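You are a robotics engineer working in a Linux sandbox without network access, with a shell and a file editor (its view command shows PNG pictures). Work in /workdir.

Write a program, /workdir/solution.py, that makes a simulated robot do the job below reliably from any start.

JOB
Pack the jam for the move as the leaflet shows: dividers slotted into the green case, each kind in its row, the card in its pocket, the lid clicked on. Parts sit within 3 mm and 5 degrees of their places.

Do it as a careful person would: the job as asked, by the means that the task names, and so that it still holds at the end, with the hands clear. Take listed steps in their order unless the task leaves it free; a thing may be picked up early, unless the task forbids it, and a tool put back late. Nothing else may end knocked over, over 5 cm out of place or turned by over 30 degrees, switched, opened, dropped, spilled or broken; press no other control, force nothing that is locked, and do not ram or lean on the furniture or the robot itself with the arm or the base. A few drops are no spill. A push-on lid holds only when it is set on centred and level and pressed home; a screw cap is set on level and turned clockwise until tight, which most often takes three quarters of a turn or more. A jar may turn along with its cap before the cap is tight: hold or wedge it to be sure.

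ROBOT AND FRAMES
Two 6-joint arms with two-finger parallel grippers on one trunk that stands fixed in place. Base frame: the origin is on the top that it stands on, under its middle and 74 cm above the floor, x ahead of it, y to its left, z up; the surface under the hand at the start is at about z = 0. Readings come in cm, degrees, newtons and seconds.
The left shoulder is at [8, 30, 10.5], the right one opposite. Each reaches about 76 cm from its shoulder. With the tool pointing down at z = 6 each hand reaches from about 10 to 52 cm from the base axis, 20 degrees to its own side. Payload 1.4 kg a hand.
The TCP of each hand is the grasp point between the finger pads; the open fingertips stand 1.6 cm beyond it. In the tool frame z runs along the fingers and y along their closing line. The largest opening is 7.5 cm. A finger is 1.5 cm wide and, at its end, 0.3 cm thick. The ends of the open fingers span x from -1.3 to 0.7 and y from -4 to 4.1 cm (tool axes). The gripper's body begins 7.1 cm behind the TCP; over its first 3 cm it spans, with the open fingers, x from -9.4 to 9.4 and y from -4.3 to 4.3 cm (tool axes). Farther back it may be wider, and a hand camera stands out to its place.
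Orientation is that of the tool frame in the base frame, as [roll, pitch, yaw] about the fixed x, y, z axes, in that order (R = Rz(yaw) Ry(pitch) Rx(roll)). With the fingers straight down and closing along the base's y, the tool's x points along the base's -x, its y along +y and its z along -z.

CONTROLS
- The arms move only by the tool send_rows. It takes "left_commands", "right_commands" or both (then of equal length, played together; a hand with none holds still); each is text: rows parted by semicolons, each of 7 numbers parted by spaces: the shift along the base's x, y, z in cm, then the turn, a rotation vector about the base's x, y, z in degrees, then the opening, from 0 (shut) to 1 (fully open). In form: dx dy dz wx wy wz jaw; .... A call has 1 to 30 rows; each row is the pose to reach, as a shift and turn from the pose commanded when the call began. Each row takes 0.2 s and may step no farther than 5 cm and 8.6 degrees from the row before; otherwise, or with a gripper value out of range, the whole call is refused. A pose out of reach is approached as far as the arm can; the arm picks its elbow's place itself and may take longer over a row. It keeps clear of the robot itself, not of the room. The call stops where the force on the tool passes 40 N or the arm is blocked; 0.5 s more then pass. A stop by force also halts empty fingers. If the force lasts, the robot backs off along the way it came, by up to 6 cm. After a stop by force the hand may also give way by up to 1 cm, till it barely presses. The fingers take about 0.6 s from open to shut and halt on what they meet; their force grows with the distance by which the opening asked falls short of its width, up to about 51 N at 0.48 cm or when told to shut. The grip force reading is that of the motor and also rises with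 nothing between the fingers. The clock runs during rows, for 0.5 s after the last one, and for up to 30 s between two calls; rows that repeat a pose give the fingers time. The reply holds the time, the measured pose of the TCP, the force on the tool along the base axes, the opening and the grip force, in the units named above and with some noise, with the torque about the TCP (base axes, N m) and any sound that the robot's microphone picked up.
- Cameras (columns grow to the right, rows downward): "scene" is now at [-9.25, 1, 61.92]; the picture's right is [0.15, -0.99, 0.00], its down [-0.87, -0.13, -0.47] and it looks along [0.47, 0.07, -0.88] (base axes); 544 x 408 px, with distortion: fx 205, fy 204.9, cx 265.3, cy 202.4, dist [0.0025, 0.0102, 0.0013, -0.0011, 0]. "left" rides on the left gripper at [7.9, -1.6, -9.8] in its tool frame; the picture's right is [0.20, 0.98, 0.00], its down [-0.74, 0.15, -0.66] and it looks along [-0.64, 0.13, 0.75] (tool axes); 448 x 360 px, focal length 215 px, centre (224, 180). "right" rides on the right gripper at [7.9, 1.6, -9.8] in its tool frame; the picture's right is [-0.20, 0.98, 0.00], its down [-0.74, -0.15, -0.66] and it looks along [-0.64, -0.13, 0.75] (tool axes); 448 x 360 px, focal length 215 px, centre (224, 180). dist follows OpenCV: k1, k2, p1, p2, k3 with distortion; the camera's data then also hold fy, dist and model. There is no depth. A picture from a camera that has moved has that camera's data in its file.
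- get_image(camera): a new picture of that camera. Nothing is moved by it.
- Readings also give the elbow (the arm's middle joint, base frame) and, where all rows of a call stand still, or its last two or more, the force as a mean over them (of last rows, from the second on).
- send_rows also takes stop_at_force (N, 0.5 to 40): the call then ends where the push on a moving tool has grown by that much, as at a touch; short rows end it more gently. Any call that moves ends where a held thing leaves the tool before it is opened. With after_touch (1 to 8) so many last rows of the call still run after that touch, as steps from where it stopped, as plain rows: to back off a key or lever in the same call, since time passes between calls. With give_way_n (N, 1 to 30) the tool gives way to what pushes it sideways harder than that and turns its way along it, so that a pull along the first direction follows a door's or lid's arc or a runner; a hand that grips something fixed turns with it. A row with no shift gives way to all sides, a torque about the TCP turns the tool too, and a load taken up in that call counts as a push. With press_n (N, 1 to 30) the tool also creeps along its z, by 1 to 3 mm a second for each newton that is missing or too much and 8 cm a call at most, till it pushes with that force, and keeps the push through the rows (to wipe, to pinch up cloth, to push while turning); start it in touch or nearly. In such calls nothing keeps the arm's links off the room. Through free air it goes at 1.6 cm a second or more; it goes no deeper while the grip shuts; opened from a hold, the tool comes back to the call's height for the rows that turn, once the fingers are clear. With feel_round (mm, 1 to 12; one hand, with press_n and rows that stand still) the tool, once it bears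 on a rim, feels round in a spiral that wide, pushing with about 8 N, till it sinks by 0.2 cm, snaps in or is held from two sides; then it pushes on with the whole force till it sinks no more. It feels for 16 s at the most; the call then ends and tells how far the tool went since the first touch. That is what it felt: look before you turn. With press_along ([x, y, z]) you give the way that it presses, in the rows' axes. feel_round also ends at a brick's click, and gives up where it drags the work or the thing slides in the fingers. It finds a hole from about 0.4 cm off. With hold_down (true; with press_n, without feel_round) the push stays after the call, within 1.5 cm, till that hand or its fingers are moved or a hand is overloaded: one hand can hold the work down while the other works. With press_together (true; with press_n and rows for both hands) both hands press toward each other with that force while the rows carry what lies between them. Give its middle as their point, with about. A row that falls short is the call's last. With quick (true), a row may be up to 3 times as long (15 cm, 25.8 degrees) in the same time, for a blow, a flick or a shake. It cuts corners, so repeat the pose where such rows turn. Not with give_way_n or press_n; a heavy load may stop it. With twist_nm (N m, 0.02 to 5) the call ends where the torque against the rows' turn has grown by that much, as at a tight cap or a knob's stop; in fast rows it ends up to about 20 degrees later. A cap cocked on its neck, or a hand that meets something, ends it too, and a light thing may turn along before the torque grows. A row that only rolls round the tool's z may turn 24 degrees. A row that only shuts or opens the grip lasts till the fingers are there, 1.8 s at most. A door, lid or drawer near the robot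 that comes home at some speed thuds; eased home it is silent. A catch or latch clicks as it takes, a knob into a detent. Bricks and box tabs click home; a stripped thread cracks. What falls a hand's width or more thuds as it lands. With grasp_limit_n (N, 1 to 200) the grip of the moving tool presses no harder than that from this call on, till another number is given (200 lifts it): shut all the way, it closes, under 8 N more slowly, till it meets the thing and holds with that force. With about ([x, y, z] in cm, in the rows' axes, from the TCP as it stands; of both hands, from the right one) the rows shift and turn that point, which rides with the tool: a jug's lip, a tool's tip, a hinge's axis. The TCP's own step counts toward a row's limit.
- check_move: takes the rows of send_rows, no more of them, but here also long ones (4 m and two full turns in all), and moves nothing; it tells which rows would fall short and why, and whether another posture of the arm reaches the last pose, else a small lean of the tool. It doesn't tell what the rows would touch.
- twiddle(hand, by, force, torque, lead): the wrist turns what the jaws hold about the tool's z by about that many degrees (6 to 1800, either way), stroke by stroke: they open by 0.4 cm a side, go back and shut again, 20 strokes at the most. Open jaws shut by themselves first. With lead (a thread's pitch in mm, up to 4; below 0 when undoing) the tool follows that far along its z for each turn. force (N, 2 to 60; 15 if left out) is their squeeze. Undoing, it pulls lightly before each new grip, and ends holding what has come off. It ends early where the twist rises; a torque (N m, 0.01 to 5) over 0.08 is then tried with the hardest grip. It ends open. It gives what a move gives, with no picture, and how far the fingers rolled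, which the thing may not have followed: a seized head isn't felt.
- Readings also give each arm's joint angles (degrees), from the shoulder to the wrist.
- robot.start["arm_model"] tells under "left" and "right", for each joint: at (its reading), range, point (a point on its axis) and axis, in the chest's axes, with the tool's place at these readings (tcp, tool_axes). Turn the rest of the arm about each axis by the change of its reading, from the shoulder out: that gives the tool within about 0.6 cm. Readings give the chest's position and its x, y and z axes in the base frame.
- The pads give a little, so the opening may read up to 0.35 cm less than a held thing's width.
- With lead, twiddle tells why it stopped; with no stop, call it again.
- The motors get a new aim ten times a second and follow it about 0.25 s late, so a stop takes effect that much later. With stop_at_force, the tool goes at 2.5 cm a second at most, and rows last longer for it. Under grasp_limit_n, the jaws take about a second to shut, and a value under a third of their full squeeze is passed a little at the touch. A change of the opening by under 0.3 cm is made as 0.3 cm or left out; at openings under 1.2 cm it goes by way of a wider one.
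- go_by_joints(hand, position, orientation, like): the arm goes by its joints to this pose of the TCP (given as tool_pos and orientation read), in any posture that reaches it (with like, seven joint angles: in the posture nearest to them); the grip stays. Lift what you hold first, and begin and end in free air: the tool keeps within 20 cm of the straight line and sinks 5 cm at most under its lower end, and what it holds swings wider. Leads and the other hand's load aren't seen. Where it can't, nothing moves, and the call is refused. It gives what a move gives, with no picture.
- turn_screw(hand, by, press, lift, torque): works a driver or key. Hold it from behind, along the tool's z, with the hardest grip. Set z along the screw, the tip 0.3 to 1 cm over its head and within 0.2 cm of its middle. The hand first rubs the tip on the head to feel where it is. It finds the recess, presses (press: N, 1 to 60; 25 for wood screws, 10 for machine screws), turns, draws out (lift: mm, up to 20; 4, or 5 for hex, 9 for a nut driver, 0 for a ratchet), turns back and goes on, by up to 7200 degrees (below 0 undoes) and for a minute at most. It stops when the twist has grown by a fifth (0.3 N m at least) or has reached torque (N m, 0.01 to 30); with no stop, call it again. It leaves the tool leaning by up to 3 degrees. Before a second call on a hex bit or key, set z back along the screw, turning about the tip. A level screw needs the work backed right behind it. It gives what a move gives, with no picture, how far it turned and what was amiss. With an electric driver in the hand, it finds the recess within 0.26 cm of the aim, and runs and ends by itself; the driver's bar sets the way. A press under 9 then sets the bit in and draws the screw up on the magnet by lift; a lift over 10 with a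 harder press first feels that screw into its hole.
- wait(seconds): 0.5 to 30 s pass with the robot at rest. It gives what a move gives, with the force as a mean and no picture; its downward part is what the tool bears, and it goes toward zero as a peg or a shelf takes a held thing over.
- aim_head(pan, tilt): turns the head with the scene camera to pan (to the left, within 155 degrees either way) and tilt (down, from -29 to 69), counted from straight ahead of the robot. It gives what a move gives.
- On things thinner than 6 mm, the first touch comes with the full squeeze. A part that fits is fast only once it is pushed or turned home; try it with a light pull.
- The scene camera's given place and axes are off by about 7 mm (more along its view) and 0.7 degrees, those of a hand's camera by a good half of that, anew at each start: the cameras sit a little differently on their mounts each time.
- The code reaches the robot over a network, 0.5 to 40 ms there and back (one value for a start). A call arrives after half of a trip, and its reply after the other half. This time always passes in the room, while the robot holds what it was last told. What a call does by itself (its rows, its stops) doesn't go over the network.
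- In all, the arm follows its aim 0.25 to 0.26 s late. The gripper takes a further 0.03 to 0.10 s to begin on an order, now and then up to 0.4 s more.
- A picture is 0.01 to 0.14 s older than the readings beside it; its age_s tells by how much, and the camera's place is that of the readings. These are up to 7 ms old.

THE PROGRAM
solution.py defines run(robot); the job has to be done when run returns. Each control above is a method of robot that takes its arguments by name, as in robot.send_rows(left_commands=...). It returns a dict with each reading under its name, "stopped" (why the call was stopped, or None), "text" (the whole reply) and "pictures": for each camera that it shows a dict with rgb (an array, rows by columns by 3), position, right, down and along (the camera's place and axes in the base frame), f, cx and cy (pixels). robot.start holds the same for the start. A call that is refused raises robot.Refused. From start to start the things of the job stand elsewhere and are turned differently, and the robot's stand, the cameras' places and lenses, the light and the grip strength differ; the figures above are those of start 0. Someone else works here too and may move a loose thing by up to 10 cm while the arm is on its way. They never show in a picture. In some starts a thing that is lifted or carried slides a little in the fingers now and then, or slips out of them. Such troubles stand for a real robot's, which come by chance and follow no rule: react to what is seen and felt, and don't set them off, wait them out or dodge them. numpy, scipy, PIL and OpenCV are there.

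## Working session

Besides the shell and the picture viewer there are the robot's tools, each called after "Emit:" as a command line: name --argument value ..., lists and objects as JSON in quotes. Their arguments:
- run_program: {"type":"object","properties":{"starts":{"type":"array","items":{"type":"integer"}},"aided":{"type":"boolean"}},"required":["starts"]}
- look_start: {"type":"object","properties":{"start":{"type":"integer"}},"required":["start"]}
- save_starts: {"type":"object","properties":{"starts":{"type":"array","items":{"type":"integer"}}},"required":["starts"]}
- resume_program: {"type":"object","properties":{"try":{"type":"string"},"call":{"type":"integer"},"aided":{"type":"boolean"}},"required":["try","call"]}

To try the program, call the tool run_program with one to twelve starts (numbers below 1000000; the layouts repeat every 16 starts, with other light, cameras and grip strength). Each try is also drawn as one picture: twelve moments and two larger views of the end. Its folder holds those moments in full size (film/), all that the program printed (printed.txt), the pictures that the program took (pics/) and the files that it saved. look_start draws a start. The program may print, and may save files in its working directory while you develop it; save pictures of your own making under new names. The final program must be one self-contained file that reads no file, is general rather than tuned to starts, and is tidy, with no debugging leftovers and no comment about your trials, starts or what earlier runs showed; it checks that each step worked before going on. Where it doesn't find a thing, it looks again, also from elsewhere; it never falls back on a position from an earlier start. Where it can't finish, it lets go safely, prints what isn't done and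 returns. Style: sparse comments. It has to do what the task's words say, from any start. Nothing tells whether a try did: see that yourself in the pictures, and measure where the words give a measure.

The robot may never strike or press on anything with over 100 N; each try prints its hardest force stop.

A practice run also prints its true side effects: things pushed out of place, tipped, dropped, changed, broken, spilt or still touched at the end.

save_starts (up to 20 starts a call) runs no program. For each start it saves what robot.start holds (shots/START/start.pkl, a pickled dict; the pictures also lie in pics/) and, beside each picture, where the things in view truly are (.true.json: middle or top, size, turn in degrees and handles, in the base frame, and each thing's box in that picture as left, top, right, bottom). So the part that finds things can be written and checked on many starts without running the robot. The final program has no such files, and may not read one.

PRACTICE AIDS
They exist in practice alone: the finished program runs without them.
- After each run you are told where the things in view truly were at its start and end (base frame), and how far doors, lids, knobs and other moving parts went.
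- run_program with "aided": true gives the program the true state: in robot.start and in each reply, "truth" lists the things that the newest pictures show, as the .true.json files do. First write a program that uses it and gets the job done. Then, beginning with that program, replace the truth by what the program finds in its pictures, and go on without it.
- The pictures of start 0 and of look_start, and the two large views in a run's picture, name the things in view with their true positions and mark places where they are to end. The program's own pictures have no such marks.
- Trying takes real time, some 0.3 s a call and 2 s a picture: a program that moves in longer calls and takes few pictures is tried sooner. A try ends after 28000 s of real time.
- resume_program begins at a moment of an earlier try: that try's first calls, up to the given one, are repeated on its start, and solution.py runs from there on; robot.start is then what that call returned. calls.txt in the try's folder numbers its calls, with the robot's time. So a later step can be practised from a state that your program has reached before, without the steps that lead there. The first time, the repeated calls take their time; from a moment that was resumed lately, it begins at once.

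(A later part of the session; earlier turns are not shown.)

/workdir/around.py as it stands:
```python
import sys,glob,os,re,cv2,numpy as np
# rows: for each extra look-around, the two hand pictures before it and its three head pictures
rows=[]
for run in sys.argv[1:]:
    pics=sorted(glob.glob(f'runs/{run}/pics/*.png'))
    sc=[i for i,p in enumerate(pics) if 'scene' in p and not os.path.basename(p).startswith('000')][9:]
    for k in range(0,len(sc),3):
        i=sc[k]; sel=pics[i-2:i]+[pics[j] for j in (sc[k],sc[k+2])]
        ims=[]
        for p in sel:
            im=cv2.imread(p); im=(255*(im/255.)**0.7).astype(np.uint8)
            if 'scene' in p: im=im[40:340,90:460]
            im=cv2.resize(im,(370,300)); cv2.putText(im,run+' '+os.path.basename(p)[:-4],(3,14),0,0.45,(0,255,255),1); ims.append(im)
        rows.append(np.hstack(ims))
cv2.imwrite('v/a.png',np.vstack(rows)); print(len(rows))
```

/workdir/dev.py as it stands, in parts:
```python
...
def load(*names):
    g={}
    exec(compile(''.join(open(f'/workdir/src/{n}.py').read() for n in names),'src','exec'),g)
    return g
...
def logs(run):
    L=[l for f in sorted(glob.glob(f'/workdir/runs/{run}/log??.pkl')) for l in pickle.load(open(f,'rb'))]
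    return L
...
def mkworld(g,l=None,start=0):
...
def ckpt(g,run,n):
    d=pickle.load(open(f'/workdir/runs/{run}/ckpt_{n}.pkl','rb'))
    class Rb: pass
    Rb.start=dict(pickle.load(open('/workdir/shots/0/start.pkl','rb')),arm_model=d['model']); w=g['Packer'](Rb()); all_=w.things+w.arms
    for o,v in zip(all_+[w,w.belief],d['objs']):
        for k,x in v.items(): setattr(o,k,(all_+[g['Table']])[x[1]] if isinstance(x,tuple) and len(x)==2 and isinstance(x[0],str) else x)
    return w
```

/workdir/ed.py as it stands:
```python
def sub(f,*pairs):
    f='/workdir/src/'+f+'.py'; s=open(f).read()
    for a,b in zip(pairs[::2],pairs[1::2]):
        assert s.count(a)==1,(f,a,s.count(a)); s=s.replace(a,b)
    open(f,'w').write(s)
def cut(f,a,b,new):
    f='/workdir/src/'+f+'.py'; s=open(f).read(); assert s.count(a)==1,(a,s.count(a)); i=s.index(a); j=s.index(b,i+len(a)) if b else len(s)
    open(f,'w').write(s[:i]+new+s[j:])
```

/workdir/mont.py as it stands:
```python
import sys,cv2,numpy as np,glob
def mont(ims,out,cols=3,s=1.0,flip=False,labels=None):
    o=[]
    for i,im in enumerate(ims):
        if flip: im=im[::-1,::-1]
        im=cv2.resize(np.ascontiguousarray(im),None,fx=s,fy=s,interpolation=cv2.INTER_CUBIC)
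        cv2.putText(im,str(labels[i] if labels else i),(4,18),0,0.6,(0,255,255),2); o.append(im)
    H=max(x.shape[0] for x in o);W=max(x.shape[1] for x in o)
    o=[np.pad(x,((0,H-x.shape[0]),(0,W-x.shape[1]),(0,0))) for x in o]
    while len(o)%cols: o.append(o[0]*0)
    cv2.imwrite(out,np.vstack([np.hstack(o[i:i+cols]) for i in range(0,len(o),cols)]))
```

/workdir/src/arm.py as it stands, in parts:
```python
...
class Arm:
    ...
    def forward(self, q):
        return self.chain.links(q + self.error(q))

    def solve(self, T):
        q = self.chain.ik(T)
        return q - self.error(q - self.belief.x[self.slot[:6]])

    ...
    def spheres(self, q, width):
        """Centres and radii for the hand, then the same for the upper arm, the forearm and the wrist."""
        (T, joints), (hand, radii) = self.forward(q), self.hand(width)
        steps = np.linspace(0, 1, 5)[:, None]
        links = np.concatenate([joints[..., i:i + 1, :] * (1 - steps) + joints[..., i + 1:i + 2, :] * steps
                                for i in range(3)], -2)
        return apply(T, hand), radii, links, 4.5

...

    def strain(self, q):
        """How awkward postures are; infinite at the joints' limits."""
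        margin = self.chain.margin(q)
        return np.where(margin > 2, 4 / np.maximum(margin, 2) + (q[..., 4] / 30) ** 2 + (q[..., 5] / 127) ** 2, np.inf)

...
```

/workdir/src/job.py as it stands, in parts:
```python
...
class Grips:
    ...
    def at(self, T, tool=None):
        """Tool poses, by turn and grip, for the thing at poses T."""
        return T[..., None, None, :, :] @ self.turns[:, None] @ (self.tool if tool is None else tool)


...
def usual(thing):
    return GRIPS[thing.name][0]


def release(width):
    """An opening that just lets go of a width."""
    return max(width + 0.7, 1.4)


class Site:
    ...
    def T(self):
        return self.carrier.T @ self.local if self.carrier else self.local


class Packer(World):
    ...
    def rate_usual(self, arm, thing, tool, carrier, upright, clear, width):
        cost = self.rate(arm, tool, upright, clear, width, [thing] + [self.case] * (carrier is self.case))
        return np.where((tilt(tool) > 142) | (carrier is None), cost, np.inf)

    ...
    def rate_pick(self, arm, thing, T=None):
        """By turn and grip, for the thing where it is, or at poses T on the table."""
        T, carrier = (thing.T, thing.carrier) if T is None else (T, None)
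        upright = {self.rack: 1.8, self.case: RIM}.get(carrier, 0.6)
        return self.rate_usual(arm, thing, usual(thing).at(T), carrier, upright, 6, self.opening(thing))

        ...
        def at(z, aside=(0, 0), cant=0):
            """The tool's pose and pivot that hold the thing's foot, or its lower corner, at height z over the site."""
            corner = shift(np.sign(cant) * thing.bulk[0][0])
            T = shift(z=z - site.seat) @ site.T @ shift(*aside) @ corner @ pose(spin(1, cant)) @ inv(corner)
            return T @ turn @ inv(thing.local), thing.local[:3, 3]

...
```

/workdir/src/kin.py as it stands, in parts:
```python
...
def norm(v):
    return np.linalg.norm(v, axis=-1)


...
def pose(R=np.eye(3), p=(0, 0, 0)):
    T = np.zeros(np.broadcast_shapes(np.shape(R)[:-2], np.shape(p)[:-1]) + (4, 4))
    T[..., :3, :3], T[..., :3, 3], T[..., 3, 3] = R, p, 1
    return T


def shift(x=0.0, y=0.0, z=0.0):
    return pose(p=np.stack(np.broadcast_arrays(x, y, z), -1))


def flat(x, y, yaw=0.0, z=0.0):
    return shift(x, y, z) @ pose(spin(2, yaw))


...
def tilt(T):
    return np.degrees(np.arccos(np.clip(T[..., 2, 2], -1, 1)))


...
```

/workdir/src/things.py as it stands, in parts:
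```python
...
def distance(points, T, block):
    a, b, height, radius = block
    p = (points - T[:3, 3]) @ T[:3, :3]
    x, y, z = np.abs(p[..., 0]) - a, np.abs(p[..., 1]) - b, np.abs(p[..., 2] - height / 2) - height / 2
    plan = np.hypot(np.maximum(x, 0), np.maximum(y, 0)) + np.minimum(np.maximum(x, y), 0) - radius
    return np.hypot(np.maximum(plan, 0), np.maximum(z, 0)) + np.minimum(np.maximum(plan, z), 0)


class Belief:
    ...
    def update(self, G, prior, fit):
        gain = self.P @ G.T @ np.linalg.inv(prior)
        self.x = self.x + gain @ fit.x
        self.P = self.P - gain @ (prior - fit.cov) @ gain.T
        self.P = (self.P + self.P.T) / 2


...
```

View /workdir/v/a.png

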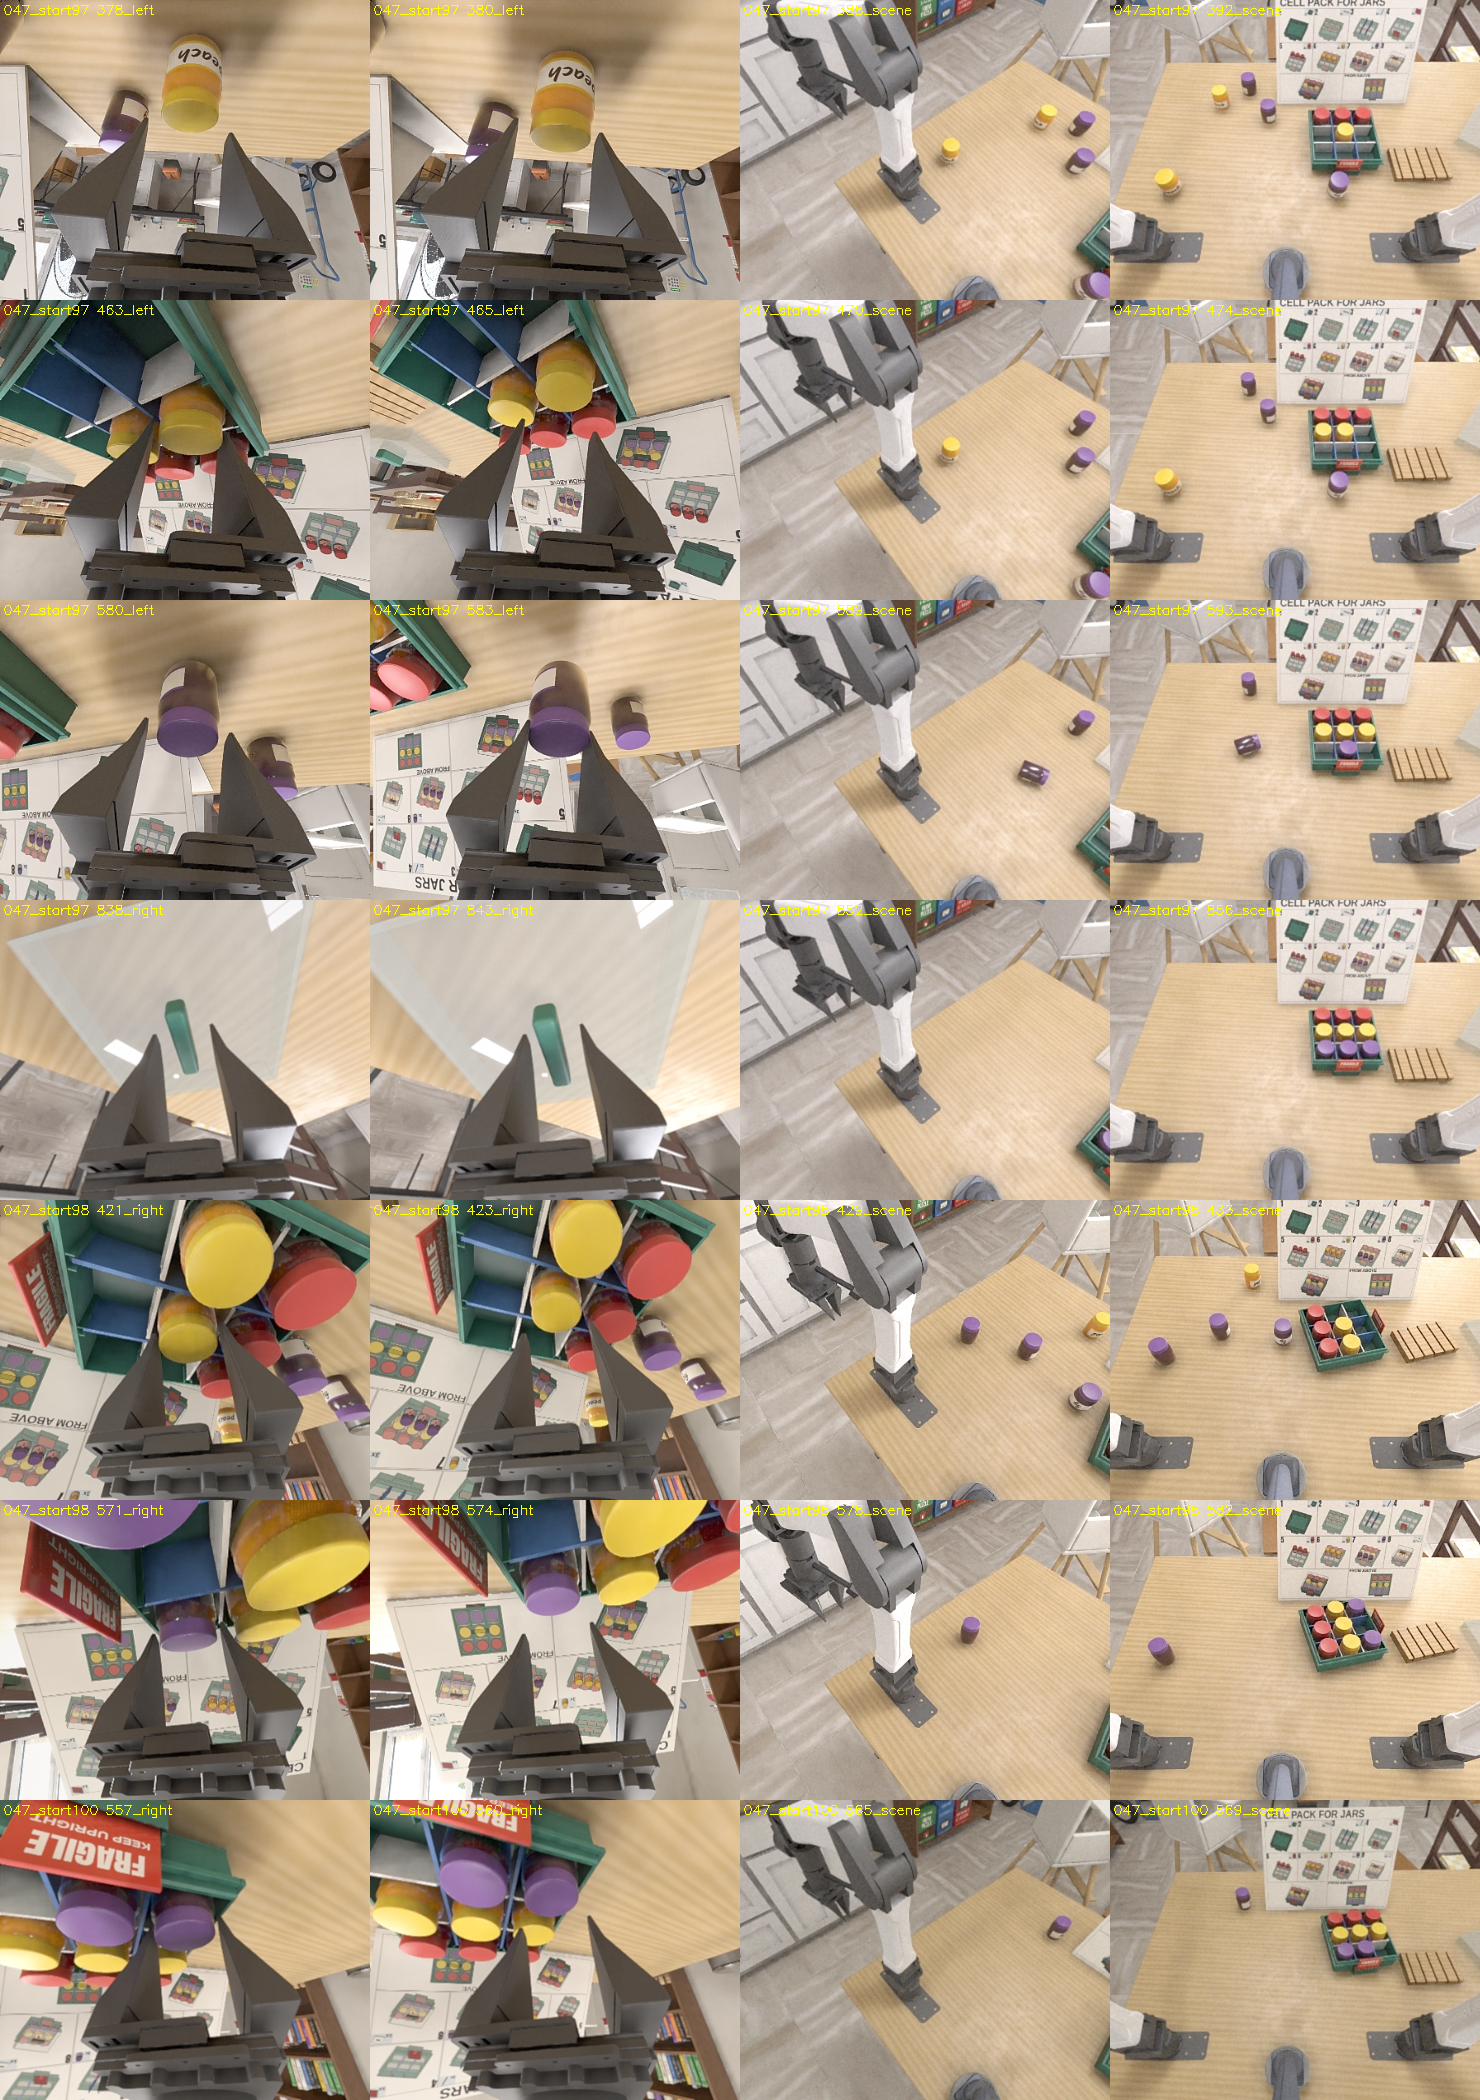

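```bash
cd /workdir; python around.py 047_start103; python - <<'E'
import cv2
im=cv2.imread('v/a.png'); cv2.imwrite('v/a.png',cv2.resize(im,None,fx=.8,fy=.8,interpolation=cv2.INTER_AREA))
im=cv2.imread('runs/047_start101/film.png'); cv2.imwrite('v/b.png',im[600:])
E
ls runs/047_start97/pics | grep png | sed -n '/^37[0-9]/,/^395/p' | tr '\n' ' '; echo; ls runs/047_start97/pics | grep png | sed -n '/^83[0-9]/,/^860/p' | tr '\n' ' '
```

```text
5
376_left.png 378_left.png 380_left.png 388_scene.png 390_scene.png 392_scene.png 395_left.png 
830_right.png 835_right.png 838_right.png 843_right.png 852_scene.png 854_scene.png 856_scene.png 859_right.png 861_right.png 863_right.png 866_right.png 869_right.png 871_right.png 872_right.png 874_right.png 886_right.png 
```

View /workdir/v/a.png

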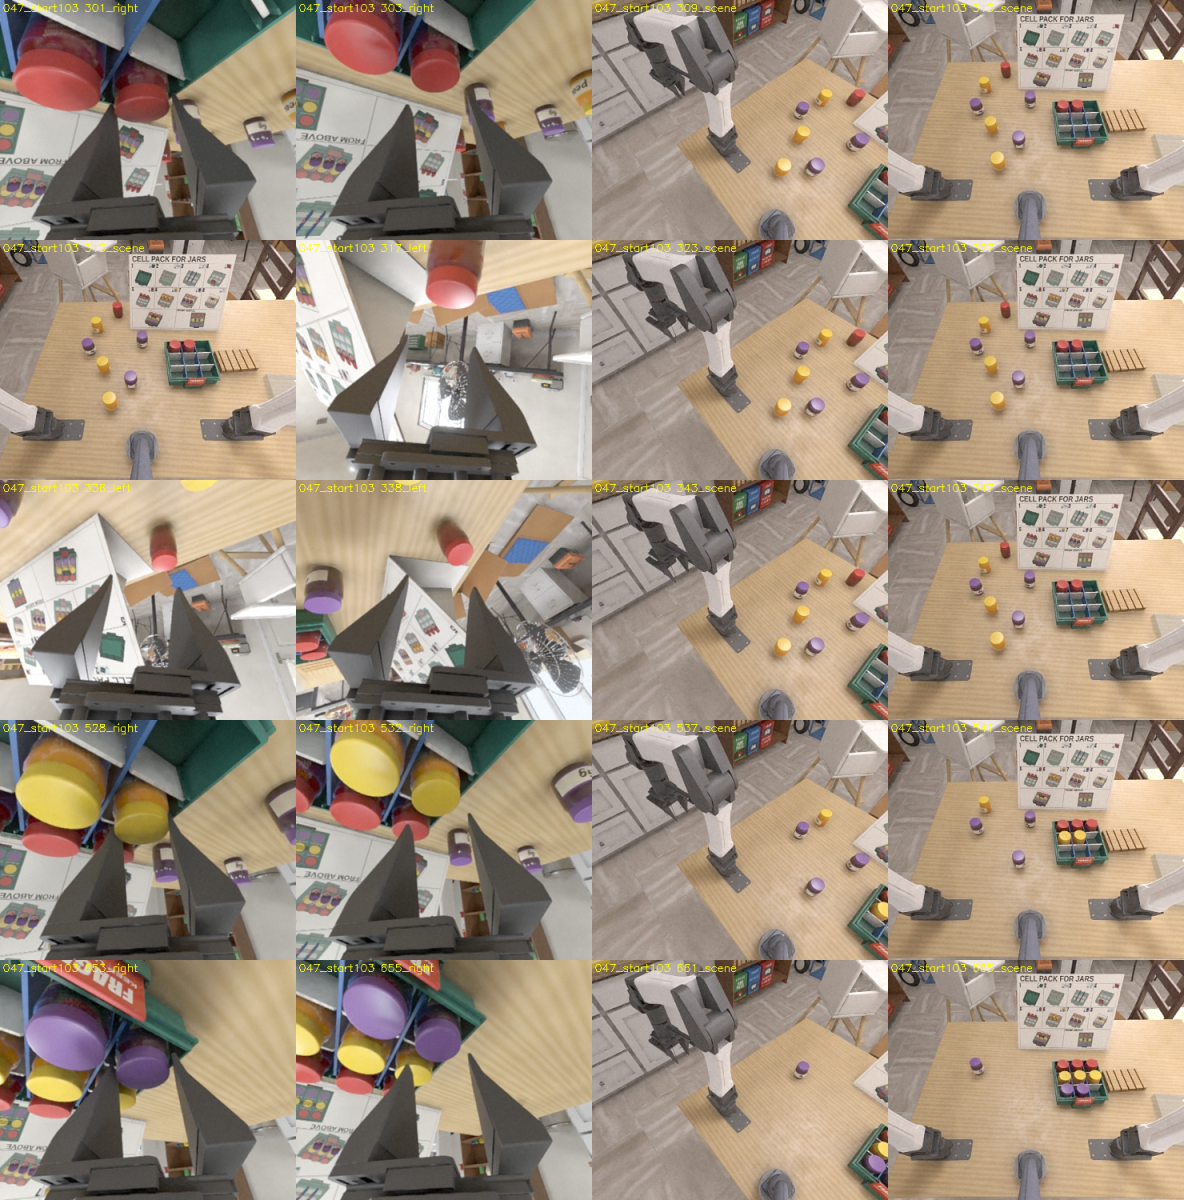

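View /workdir/v/b.png

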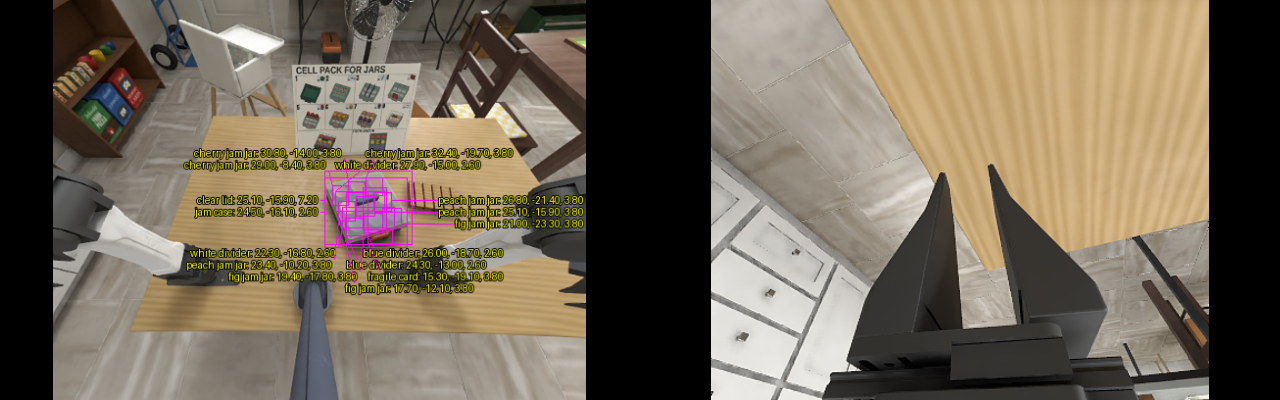

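```bash
cd /workdir
cat > t71.py <<'E'
from dev import *
import numpy as np, sys
g=load('kin','vis','things','arm','world','survey','strays','job'); globals().update({k:g[k] for k in ('apply','norm','distance','pose','shift','usual','release','tilt','inv')})
np.set_printoptions(precision=2,suppress=True,linewidth=200)
L=logs('046_start85')
for l in L:
    if 540<=l['n']<=582 and l['tag']=='right':
        w=mkworld(g,l); a=w.arms[1]; ig=[t for t in w.things]
        hand,r,links,th=a.spheres(a.q,a.width); own=norm(hand[:,None]-links[None,:4]).min(-1)-th-1-r
        base=pose(p=a.chain.base); b1=distance(hand,base,(3.6,10,6.5,0))-r; b2=distance(hand,shift(z=5.5)@base,(0,0,4.5,5))-r
        print(l['n'],a.q.round(),'held' if a.held else '    ','z %.1f tilt %.0f'%(a.T[2,3],tilt(a.T)),'own %.1f(%d) plate %.1f(%d) drum %.1f(%d)'%(own.min(),own.argmin(),b1.min(),b1.argmin(),b2.min(),b2.argmin()),len(r))
E
python t71.py; grep -l "^SHORT" runs/0[34]*/brief.txt | tr '\n' ' '; sed -n 137,152p src/job.py; ls runs/047_start101/pics | grep png | tail -42 | tr '\n' ' '
```

```text
543 [ 17. -27. 124.  72. -10. -26.] held z 13.1 tilt 159 own 2.9(35) plate 12.8(0) drum 9.0(35) 36
546 [ 17. -27. 135.  61. -10. -27.] held z 7.9 tilt 160 own 1.1(35) plate 8.1(35) drum 4.5(35) 36
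551 [ 17. -27. 136.  60. -10. -26.] held z 7.8 tilt 159 own 0.9(35) plate 7.9(35) drum 4.3(35) 36
557 [ 18. -28. 136.  60. -10. -26.] held z 7.9 tilt 159 own 0.9(35) plate 7.9(35) drum 4.3(35) 36
563 [ 18. -28. 136.  60. -10. -26.] held z 7.9 tilt 159 own 0.9(35) plate 7.9(35) drum 4.3(35) 36
569 [ 17. -28. 136.  60. -10. -26.] held z 8.1 tilt 159 own 0.9(35) plate 8.0(35) drum 4.4(35) 36
571 [ 17. -28. 135.  61. -10. -26.]      z 8.4 tilt 158 own 0.9(35) plate 8.1(35) drum 4.5(35) 36
577 [ 16. -29. 135.  61. -11. -27.] held z 8.4 tilt 158 own 0.9(35) plate 8.1(35) drum 4.5(35) 36
579 [ 16. -29. 135.  61. -11. -27.]      z 8.3 tilt 158 own 0.9(35) plate 8.1(35) drum 4.5(35) 36
581 [ 16. -28. 128.  69. -12. -26.]      z 11.6 tilt 158 own 2.2(35) plate 11.0(35) drum 7.3(35) 36
runs/041_start43/brief.txt runs/046_start85/brief.txt 
    def rate(self, arm, tool, upright, clear, width, ignore, way=(0.0,)):
        """Cost of tool poses that are reached from distances `way` back, rise `upright`, then to `clear`."""
        q = arm.solve(tool[..., None, :, :] @ shift(z=-np.array(way)))
        cost = np.maximum(arm.strain(q).max(-1), arm.strain(arm.solve(shift(z=upright) @ tool)))
        ok = np.isfinite(cost)
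        if ok.any():
            lean = arm.solve_leaning(shift(z=clear) @ tool[ok], PAD, 3)[1]
            with self.supposing({a: a.parking() for a in self.arms if a is not arm}):
                room = arm.clearance(q[ok], width, ignore).min(-1)
            cost[ok] += (lean / 15) ** 2 + np.where(room > 0, 0.3 / (np.abs(room) + 0.1), np.inf)
        return cost + arm.misgiving(tool)

    @contextlib.contextmanager
    def supposing(self, postures):
        before = {arm: arm.q for arm in postures}
496_right.png 498_right.png 502_right.png 504_right.png 506_right.png 510_right.png 512_right.png 514_right.png 519_right.png 524_right.png 530_right.png 532_right.png 534_right.png 539_right.png 541_right.png 543_right.png 547_right.png 549_right.png 552_right.png 555_right.png 559_right.png 564_right.png 566_right.png 572_right.png 577_right.png 579_right.png 581_right.png 585_right.png 587_right.png 590_right.png 592_right.png 594_right.png 596_right.png 599_right.png 601_right.png 603_right.png 607_right.png 611_right.png 613_right.png 617_right.png 619_right.png 631_right.png 
```

```bash
cd /workdir; ls runs/046_start85/ckpt* | tail -5; cat > t72.py <<'E'
from dev import *
import numpy as np, sys
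g=load('kin','vis','things','arm','world','survey','strays','job'); globals().update({k:g[k] for k in ('apply','norm','distance','pose','shift','usual','release','tilt','inv','flat')})
np.set_printoptions(precision=2,suppress=True,linewidth=200)
n=max(k for k in (int(f.split('_')[-1][:-4]) for f in glob.glob('runs/046_start85/ckpt_*')) if k<540)
w=ckpt(g,'046_start85',n); jar=[j for j in w.jars if j.carrier is None][0]
site=g['Site'](w.case,flat(5.9,-5.9,0,0.4),5.2,7.2)
for a in w.arms:
    tool=usual(jar).at(site.T); c=w.rate_usual(a,jar,tool,site.carrier,site.entry+.6-site.seat,site.clear+1-site.seat,release(4.5))
    q=a.solve(tool); hand,r,links,th=a.spheres(q,5.2); own=(norm(hand[...,None,:]-links[...,None,:4,:]).min(-1)-th-1-r).min(-1)
    print(a.name,'pick',w.rate_pick(a,jar).min(0),'\n   grip',usual(jar).cost)
    for k in range(c.shape[1]):
        o=np.argsort(c[:,k])[:5]
        if np.isfinite(c[o[0],k]): print(a.name,k,' '.join('t%d c%.1f own%.1f |'%(t,c[t,k],own[t,k]) for t in o))
E
python t72.py; sed -n '/def plan(self/,/^    def /p' src/job.py
```

```text
runs/046_start85/ckpt_492.pkl
runs/046_start85/ckpt_522.pkl
runs/046_start85/ckpt_597.pkl
runs/046_start85/ckpt_65.pkl
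runs/046_start85/ckpt_91.pkl
left pick [1.37 1.66  inf  inf  inf  inf 1.06 0.26 0.18 0.16 0.15 0.15 0.15 0.16 0.2 ] 
   grip [1.   0.56 0.25 0.06 0.   0.06 0.25 0.56 1.   1.56 2.25 3.06 4.   5.06 6.25]
left 10 t0 c0.8 own22.9 | t1 c1.0 own23.7 | t23 c1.0 own22.5 | t22 c2.1 own22.4 | t4 cinf own21.3 |
right pick [1.7  2.94  inf  inf  inf  inf 0.62 0.25 0.2  0.2  0.23 0.33 0.75 1.24 1.78] 
   grip [1.   0.56 0.25 0.06 0.   0.06 0.25 0.56 1.   1.56 2.25 3.06 4.   5.06 6.25]
right 0 t14 c2.2 own3.5 | t22 c2.3 own2.7 | t23 c2.8 own5.1 | t13 c2.9 own5.6 | t15 c3.2 own1.4 |
right 1 t14 c2.3 own3.7 | t22 c2.4 own3.1 | t23 c2.8 own5.2 | t13 c2.8 own5.7 | t15 c2.9 own1.9 |
right 2 t12 c2.7 own6.4 | t0 c2.8 own6.2 | t1 c2.8 own6.7 | t11 c2.8 own6.9 | t13 c2.9 own5.9 |
right 3 t6 c1.5 own1.9 | t4 c1.5 own5.3 | t7 c1.5 own1.7 | t5 c1.6 own3.2 | t8 c1.6 own2.7 |
right 4 t6 c0.9 own1.4 | t7 c0.9 own1.2 | t8 c0.9 own2.4 | t4 c0.9 own5.2 | t5 c1.0 own2.9 |
right 5 t6 c0.7 own1.0 | t7 c0.8 own0.8 | t8 c0.8 own2.2 | t4 c0.8 own5.1 | t9 c0.9 own4.6 |
right 6 t8 c0.7 own1.7 | t4 c0.8 own4.5 | t5 c0.8 own2.1 | t6 c0.8 own0.4 | t9 c0.9 own4.1 |
right 7 t8 c0.8 own0.8 | t5 c0.8 own1.1 | t4 c0.9 own3.9 | t9 c0.9 own3.6 | t3 c1.1 own6.0 |
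right 8 t4 c1.0 own3.3 | t9 c1.1 own3.1 | t5 c1.1 own0.3 | t3 c1.3 own5.6 | t10 c1.6 own5.5 |
right 9 t4 c1.1 own2.9 | t9 c1.3 own2.7 | t3 c1.6 own5.0 | t10 c1.9 own5.0 | t2 c2.2 own5.1 |
right 10 t4 c1.4 own2.6 | t9 c1.6 own2.5 | t3 c1.9 own4.5 | t10 c2.4 own4.6 | t2 c2.8 own4.8 |
    def plan(self, things, sites):
        """The cheapest (cost, arm, thing, site, turn, grip) that takes a thing straight to a site."""
        plans = []
        for arm in self.arms:
            puts = [self.rate_put(arm, things[0], site) for site in sites]
            for thing in things:
                picks = self.rate_pick(arm, thing) + usual(thing).cost
                for site, put in zip(sites, puts):
                    cost = picks + put
                    plans.append((cost.min(), arm, thing, site) + least(cost))
        return min(plans, key=lambda plan: plan[0])

    def stopovers(self, thing, sites):
```

```bash
cd /workdir; cat > t73.py <<'E'
from dev import *
import numpy as np, sys, re
g=load('kin','vis','things','arm','world','survey','strays','job'); norm=g['norm']
np.set_printoptions(precision=1,suppress=True,linewidth=200)
w=mkworld(g)
for run in sorted(glob.glob('runs/04[0-6]_*')+glob.glob('runs/03[0-8]_*')):
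    if not os.path.exists(run+'/brief.txt'): continue
    short=[int(l.split()[1]) for l in open(run+'/brief.txt') if l.startswith('SHORT')]; out=[]
    for f in sorted(glob.glob(run+'/log??.pkl')):
        for l in pickle.load(open(f,'rb')):
            if l['tag']=='scene' or len(l['state']['x'])!=len(w.belief.x): continue
            i=int(l['tag']=='right'); a=w.arms[i]; w.belief.x=l['state']['x']; a.q,a.width,a.mount,_=l['state']['arms'][i]
            hand,r,links,th=a.spheres(a.q,a.width); own=norm(hand[:,None]-links[None,:4]).min(-1)-th-1-r
            if own.min()<1.6: out.append((own.min(),own.argmin(),l['n'],any(abs(s-l['n'])<5 for s in short),a.q.round()))
    if out: print(run[5:],len(out),'%.1f(%d) n%d short=%s'%min(out,key=lambda o:o[0])[:4],min(out,key=lambda o:o[0])[4],flush=True)
E
sed -i '1a import os' t73.py; timeout 570 python t73.py
```

```text
030_start26 1 1.1(35) n492 short=False [-59. -36. 140.  61.  -8. -27.]
030_start27 5 0.6(35) n65 short=False [ 21. -11. 126.  66.   1. -13.]
031_start32 5 1.0(35) n507 short=False [-31. -13. 127.  62.   2.  16.]
031_start37 6 1.0(35) n557 short=False [ 18. -26. 136.  59.  -9. -26.]
031_start38 3 0.3(6) n549 short=False [-30. -30. 137.  67.   0. -28.]
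032_start42 1 0.9(35) n683 short=False [-55. -31. 138.  62.  -4. -23.]
032_start43 4 0.6(35) n67 short=False [ 22.  -4. 127.  63.   2. -12.]
032_start44 1 1.6(35) n733 short=False [ 27. -36. 141.  59. -12. -27.]
032_start45 1 1.2(35) n649 short=False [-21. -28. 136.  60.  -1. -23.]
032_start47 1 1.6(35) n666 short=False [  9. -26. 136.  63.  -3. -22.]
033_start48 6 0.7(35) n550 short=False [-112.  -32.  138.   65.   -3.  -20.]
033_start53 4 0.5(35) n549 short=False [ 44. -26. 136.  62.   2.  12.]
033_start54 3 0.1(6) n524 short=False [-34. -34. 138.  66.  -3. -31.]
040_start43 2 1.6(4) n377 short=False [ 60.  -3. 129.  76.  -0. -38.]
041_start43 1 1.5(4) n349 short=True [ 60.  -4. 130.  75.  -0. -39.]
042_start70 3 0.4(6) n488 short=False [-31. -29. 137.  66.   0. -28.]
042_start75 2 1.3(35) n67 short=False [ 21.  -9. 130.  60.   1. -14.]
042_start77 1 1.5(35) n514 short=False [-22. -29. 137.  60.  -1. -24.]
046_start80 10 0.6(35) n687 short=False [-10. -22. 138.  43.  -6. -19.]
046_start85 8 0.9(35) n557 short=True [ 18. -28. 136.  60. -10. -26.]
046_start86 1 1.3(3) n488 short=False [-31. -28. 127.  75.   0. -28.]
046_start90 1 1.4(35) n566 short=False [-59. -36. 139.  61.  -7. -27.]
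046_start91 2 0.9(35) n73 short=False [ 21.  -9. 130.  60.   1. -13.]
```

```bash
cd /workdir; python - <<'E'
from ed import *
sub('arm', '''    def strain(self, q):
''', '''    def cramp(self, q):
        """A cost for postures that fold the camera toward the upper arm, where the robot may stop short."""
        T, joints = self.forward(q)
        upper = np.linspace(joints[..., 0, :], joints[..., 1, :], 9)
        return np.maximum(9.5 - norm(upper - (T @ self.mount)[..., :3, 3]).min(0), 0)

    def strain(self, q):
''')
sub('job', '''            cost[ok] += (lean / 15) ** 2 + np.where(room > 0, 0.3 / (np.abs(room) + 0.1), np.inf)
''', '''            cost[ok] += np.where(room > 0, 0.3 / (np.abs(room) + 0.1), np.inf)
            cost[ok] += (lean / 15) ** 2 + arm.cramp(q[ok]).max(-1)
''')
E
python t72.py | grep "^right [4-8]"; python - <<'E'
from dev import *
import numpy as np
g=load('kin','vis','things','arm','world','survey','strays','job'); w=mkworld(g); a=w.arms[1]
for q in ([18,-28,136,60,-10,-26],[16,-28,128,69,-12,-26],[21,-11,126,66,1,-13],[-10,-22,138,43,-6,-19],[0,10,90,70,0,0]): print(a.cramp(np.array(q,float)).round(2))
E
```

```text
right 4 t8 c0.9 own2.4 | t4 c0.9 own5.2 | t5 c1.0 own2.9 | t9 c1.1 own4.5 | t3 c1.2 own7.3 |
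right 5 t4 c0.8 own5.1 | t9 c0.9 own4.6 | t5 c0.9 own2.7 | t8 c0.9 own2.2 | t3 c1.0 own6.8 |
right 6 t4 c0.8 own4.5 | t9 c0.9 own4.1 | t5 c0.9 own2.1 | t3 c1.0 own6.4 | t10 c1.2 own6.1 |
right 7 t4 c0.9 own3.9 | t9 c0.9 own3.6 | t3 c1.1 own6.0 | t10 c1.4 own5.8 | t2 c1.6 own5.7 |
right 8 t4 c1.0 own3.3 | t9 c1.1 own3.1 | t3 c1.3 own5.6 | t10 c1.6 own5.5 | t2 c1.9 own5.5 |
2.87
1.63
1.0
0.72
0.0
```

```bash
cd /workdir && cmp solution.py old/solution_047_final.py && echo same && wc -l solution.py && diff -r src old/src_047 | head -80; cat build.sh; ls
```

```text
same
2324 solution.py
diff -r src/arm.py old/src_047/arm.py
126,131d125
<     def cramp(self, q):
<         """A cost for postures that fold the camera toward the upper arm, where the robot may stop short."""
<         T, joints = self.forward(q)
<         upper = np.linspace(joints[..., 0, :], joints[..., 1, :], 9)
<         return np.maximum(9.5 - norm(upper - (T @ self.mount)[..., :3, 3]).min(0), 0)
< 
diff -r src/job.py old/src_047/job.py
147,148c147
<             cost[ok] += np.where(room > 0, 0.3 / (np.abs(room) + 0.1), np.inf)
<             cost[ok] += (lean / 15) ** 2 + arm.cramp(q[ok]).max(-1)
---
>             cost[ok] += (lean / 15) ** 2 + np.where(room > 0, 0.3 / (np.abs(room) + 0.1), np.inf)
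#!/bin/bash
cd /workdir/src; cat kin.py vis.py things.py arm.py world.py survey.py strays.py job.py $(for n in "$@"; do echo $n.py; done) > ../solution.py; python -m py_compile ../solution.py
python ../lint.py
__pycache__
around.py
att.py
brief.sh
build.sh
crop.py
debug.txt
dev.py
e1.py
e2.py
ed.py
ends
eps.py
jar.py
lint.py
mont.py
old
pics
replay.py
runs
score.py
shots
show.py
solution.py
src
start0
t1.py
t10.py
t11.py
t12.py
t13.py
t14.py
t15.py
t16.py
t17.py
t18.py
t19.py
t2.py
t20.py
t21.py
t22.py
t23.py
t24.py
t25.py
t26.py
t27.py
t28.py
t29.py
t3.py
t30.py
t31.py
t32.py
t33.py
t34.py
t35.py
t36.py
t37.py
t38.py
t39.py
t4.py
t40.py
t41.py
t42.py
t43.py
t44.py
t45.py
t46.py
t47.py
t48.py
t49.py
t5.py
t50.py
t51.py
t52.py
t53.py
t54.py
t55.py
t56.py
t57.py
t58.py
t59.py
t6.py
t60.py
t61.py
t62.py
t63.py
t64.py
t65.py
t66.py
t67.py
t68.py
t69.py
t7.py
t70.py
t71.py
t72.py
t73.py
t8.py
t9.py
v
```

```bash
cd /workdir; cat score.py
```

```text
import re,sys,numpy as np
P={'white':[(0,2.95,2.6,0),(0,-2.95,2.6,0)],'blue':[(2.95,0,2.6,90),(-2.95,0,2.6,90)],'fragile':[(0,-10.27,3.8,0)],'clear':[(0,0,7.2,0)]}
for k,y in (('cherry',5.9),('peach',0),('fig',-5.9)): P[k]=[(x,y,3.8,None) for x in(-5.9,0,5.9)]
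for line in open(sys.argv[1]):
    s,rest=line.split(':',1); it=[]
    for part in rest.split(';'):
        m=re.match(r'\s*(\w+).*\[(.*)\](?:, turned (\S+))?',part); it.append((m[1],np.array(eval(m[2])),float(m[3]) if m[3] else None))
    _,c,yaw=it[0]; best=None
    # the frame: the reported case pose, refined within its rounding by the dividers, card and lid
    for dx in np.linspace(-.05,.05,5):
      for dy in np.linspace(-.05,.05,5):
        for da in np.linspace(-.5,.5,11):
            a=np.radians(yaw+da); R=np.array([[np.cos(a),-np.sin(a)],[np.sin(a),np.cos(a)]]); o=c[:2]+[dx,dy]+R@[0,.6]; E=[];used=set()
            for n,p,t in it[1:]:
                l=np.r_[R.T@(p[:2]-o),p[2]]; i=min(range(len(P[n])),key=lambda i:np.linalg.norm(l-P[n][i][:3])); q=P[n][i]; used.add((n,i))
                E.append((n,np.linalg.norm(l-q[:3]),0 if q[3] is None else abs((t-yaw-da-q[3]+90)%180-90),q[3] is None))
            cost=sum(e[1]**2*(0.3 if e[3] else 1) for e in E)
            if best is None or cost<best[0]: best=cost,E,len(used)
    E=best[1]; w=max(E,key=lambda e:e[1])
    print(s,'sites',best[2],'worst %s %.2f'%w[:2],'turn %.1f'%max(e[2] for e in E),'|',' '.join('%d'%round(100*e[1]) for e in E))
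```

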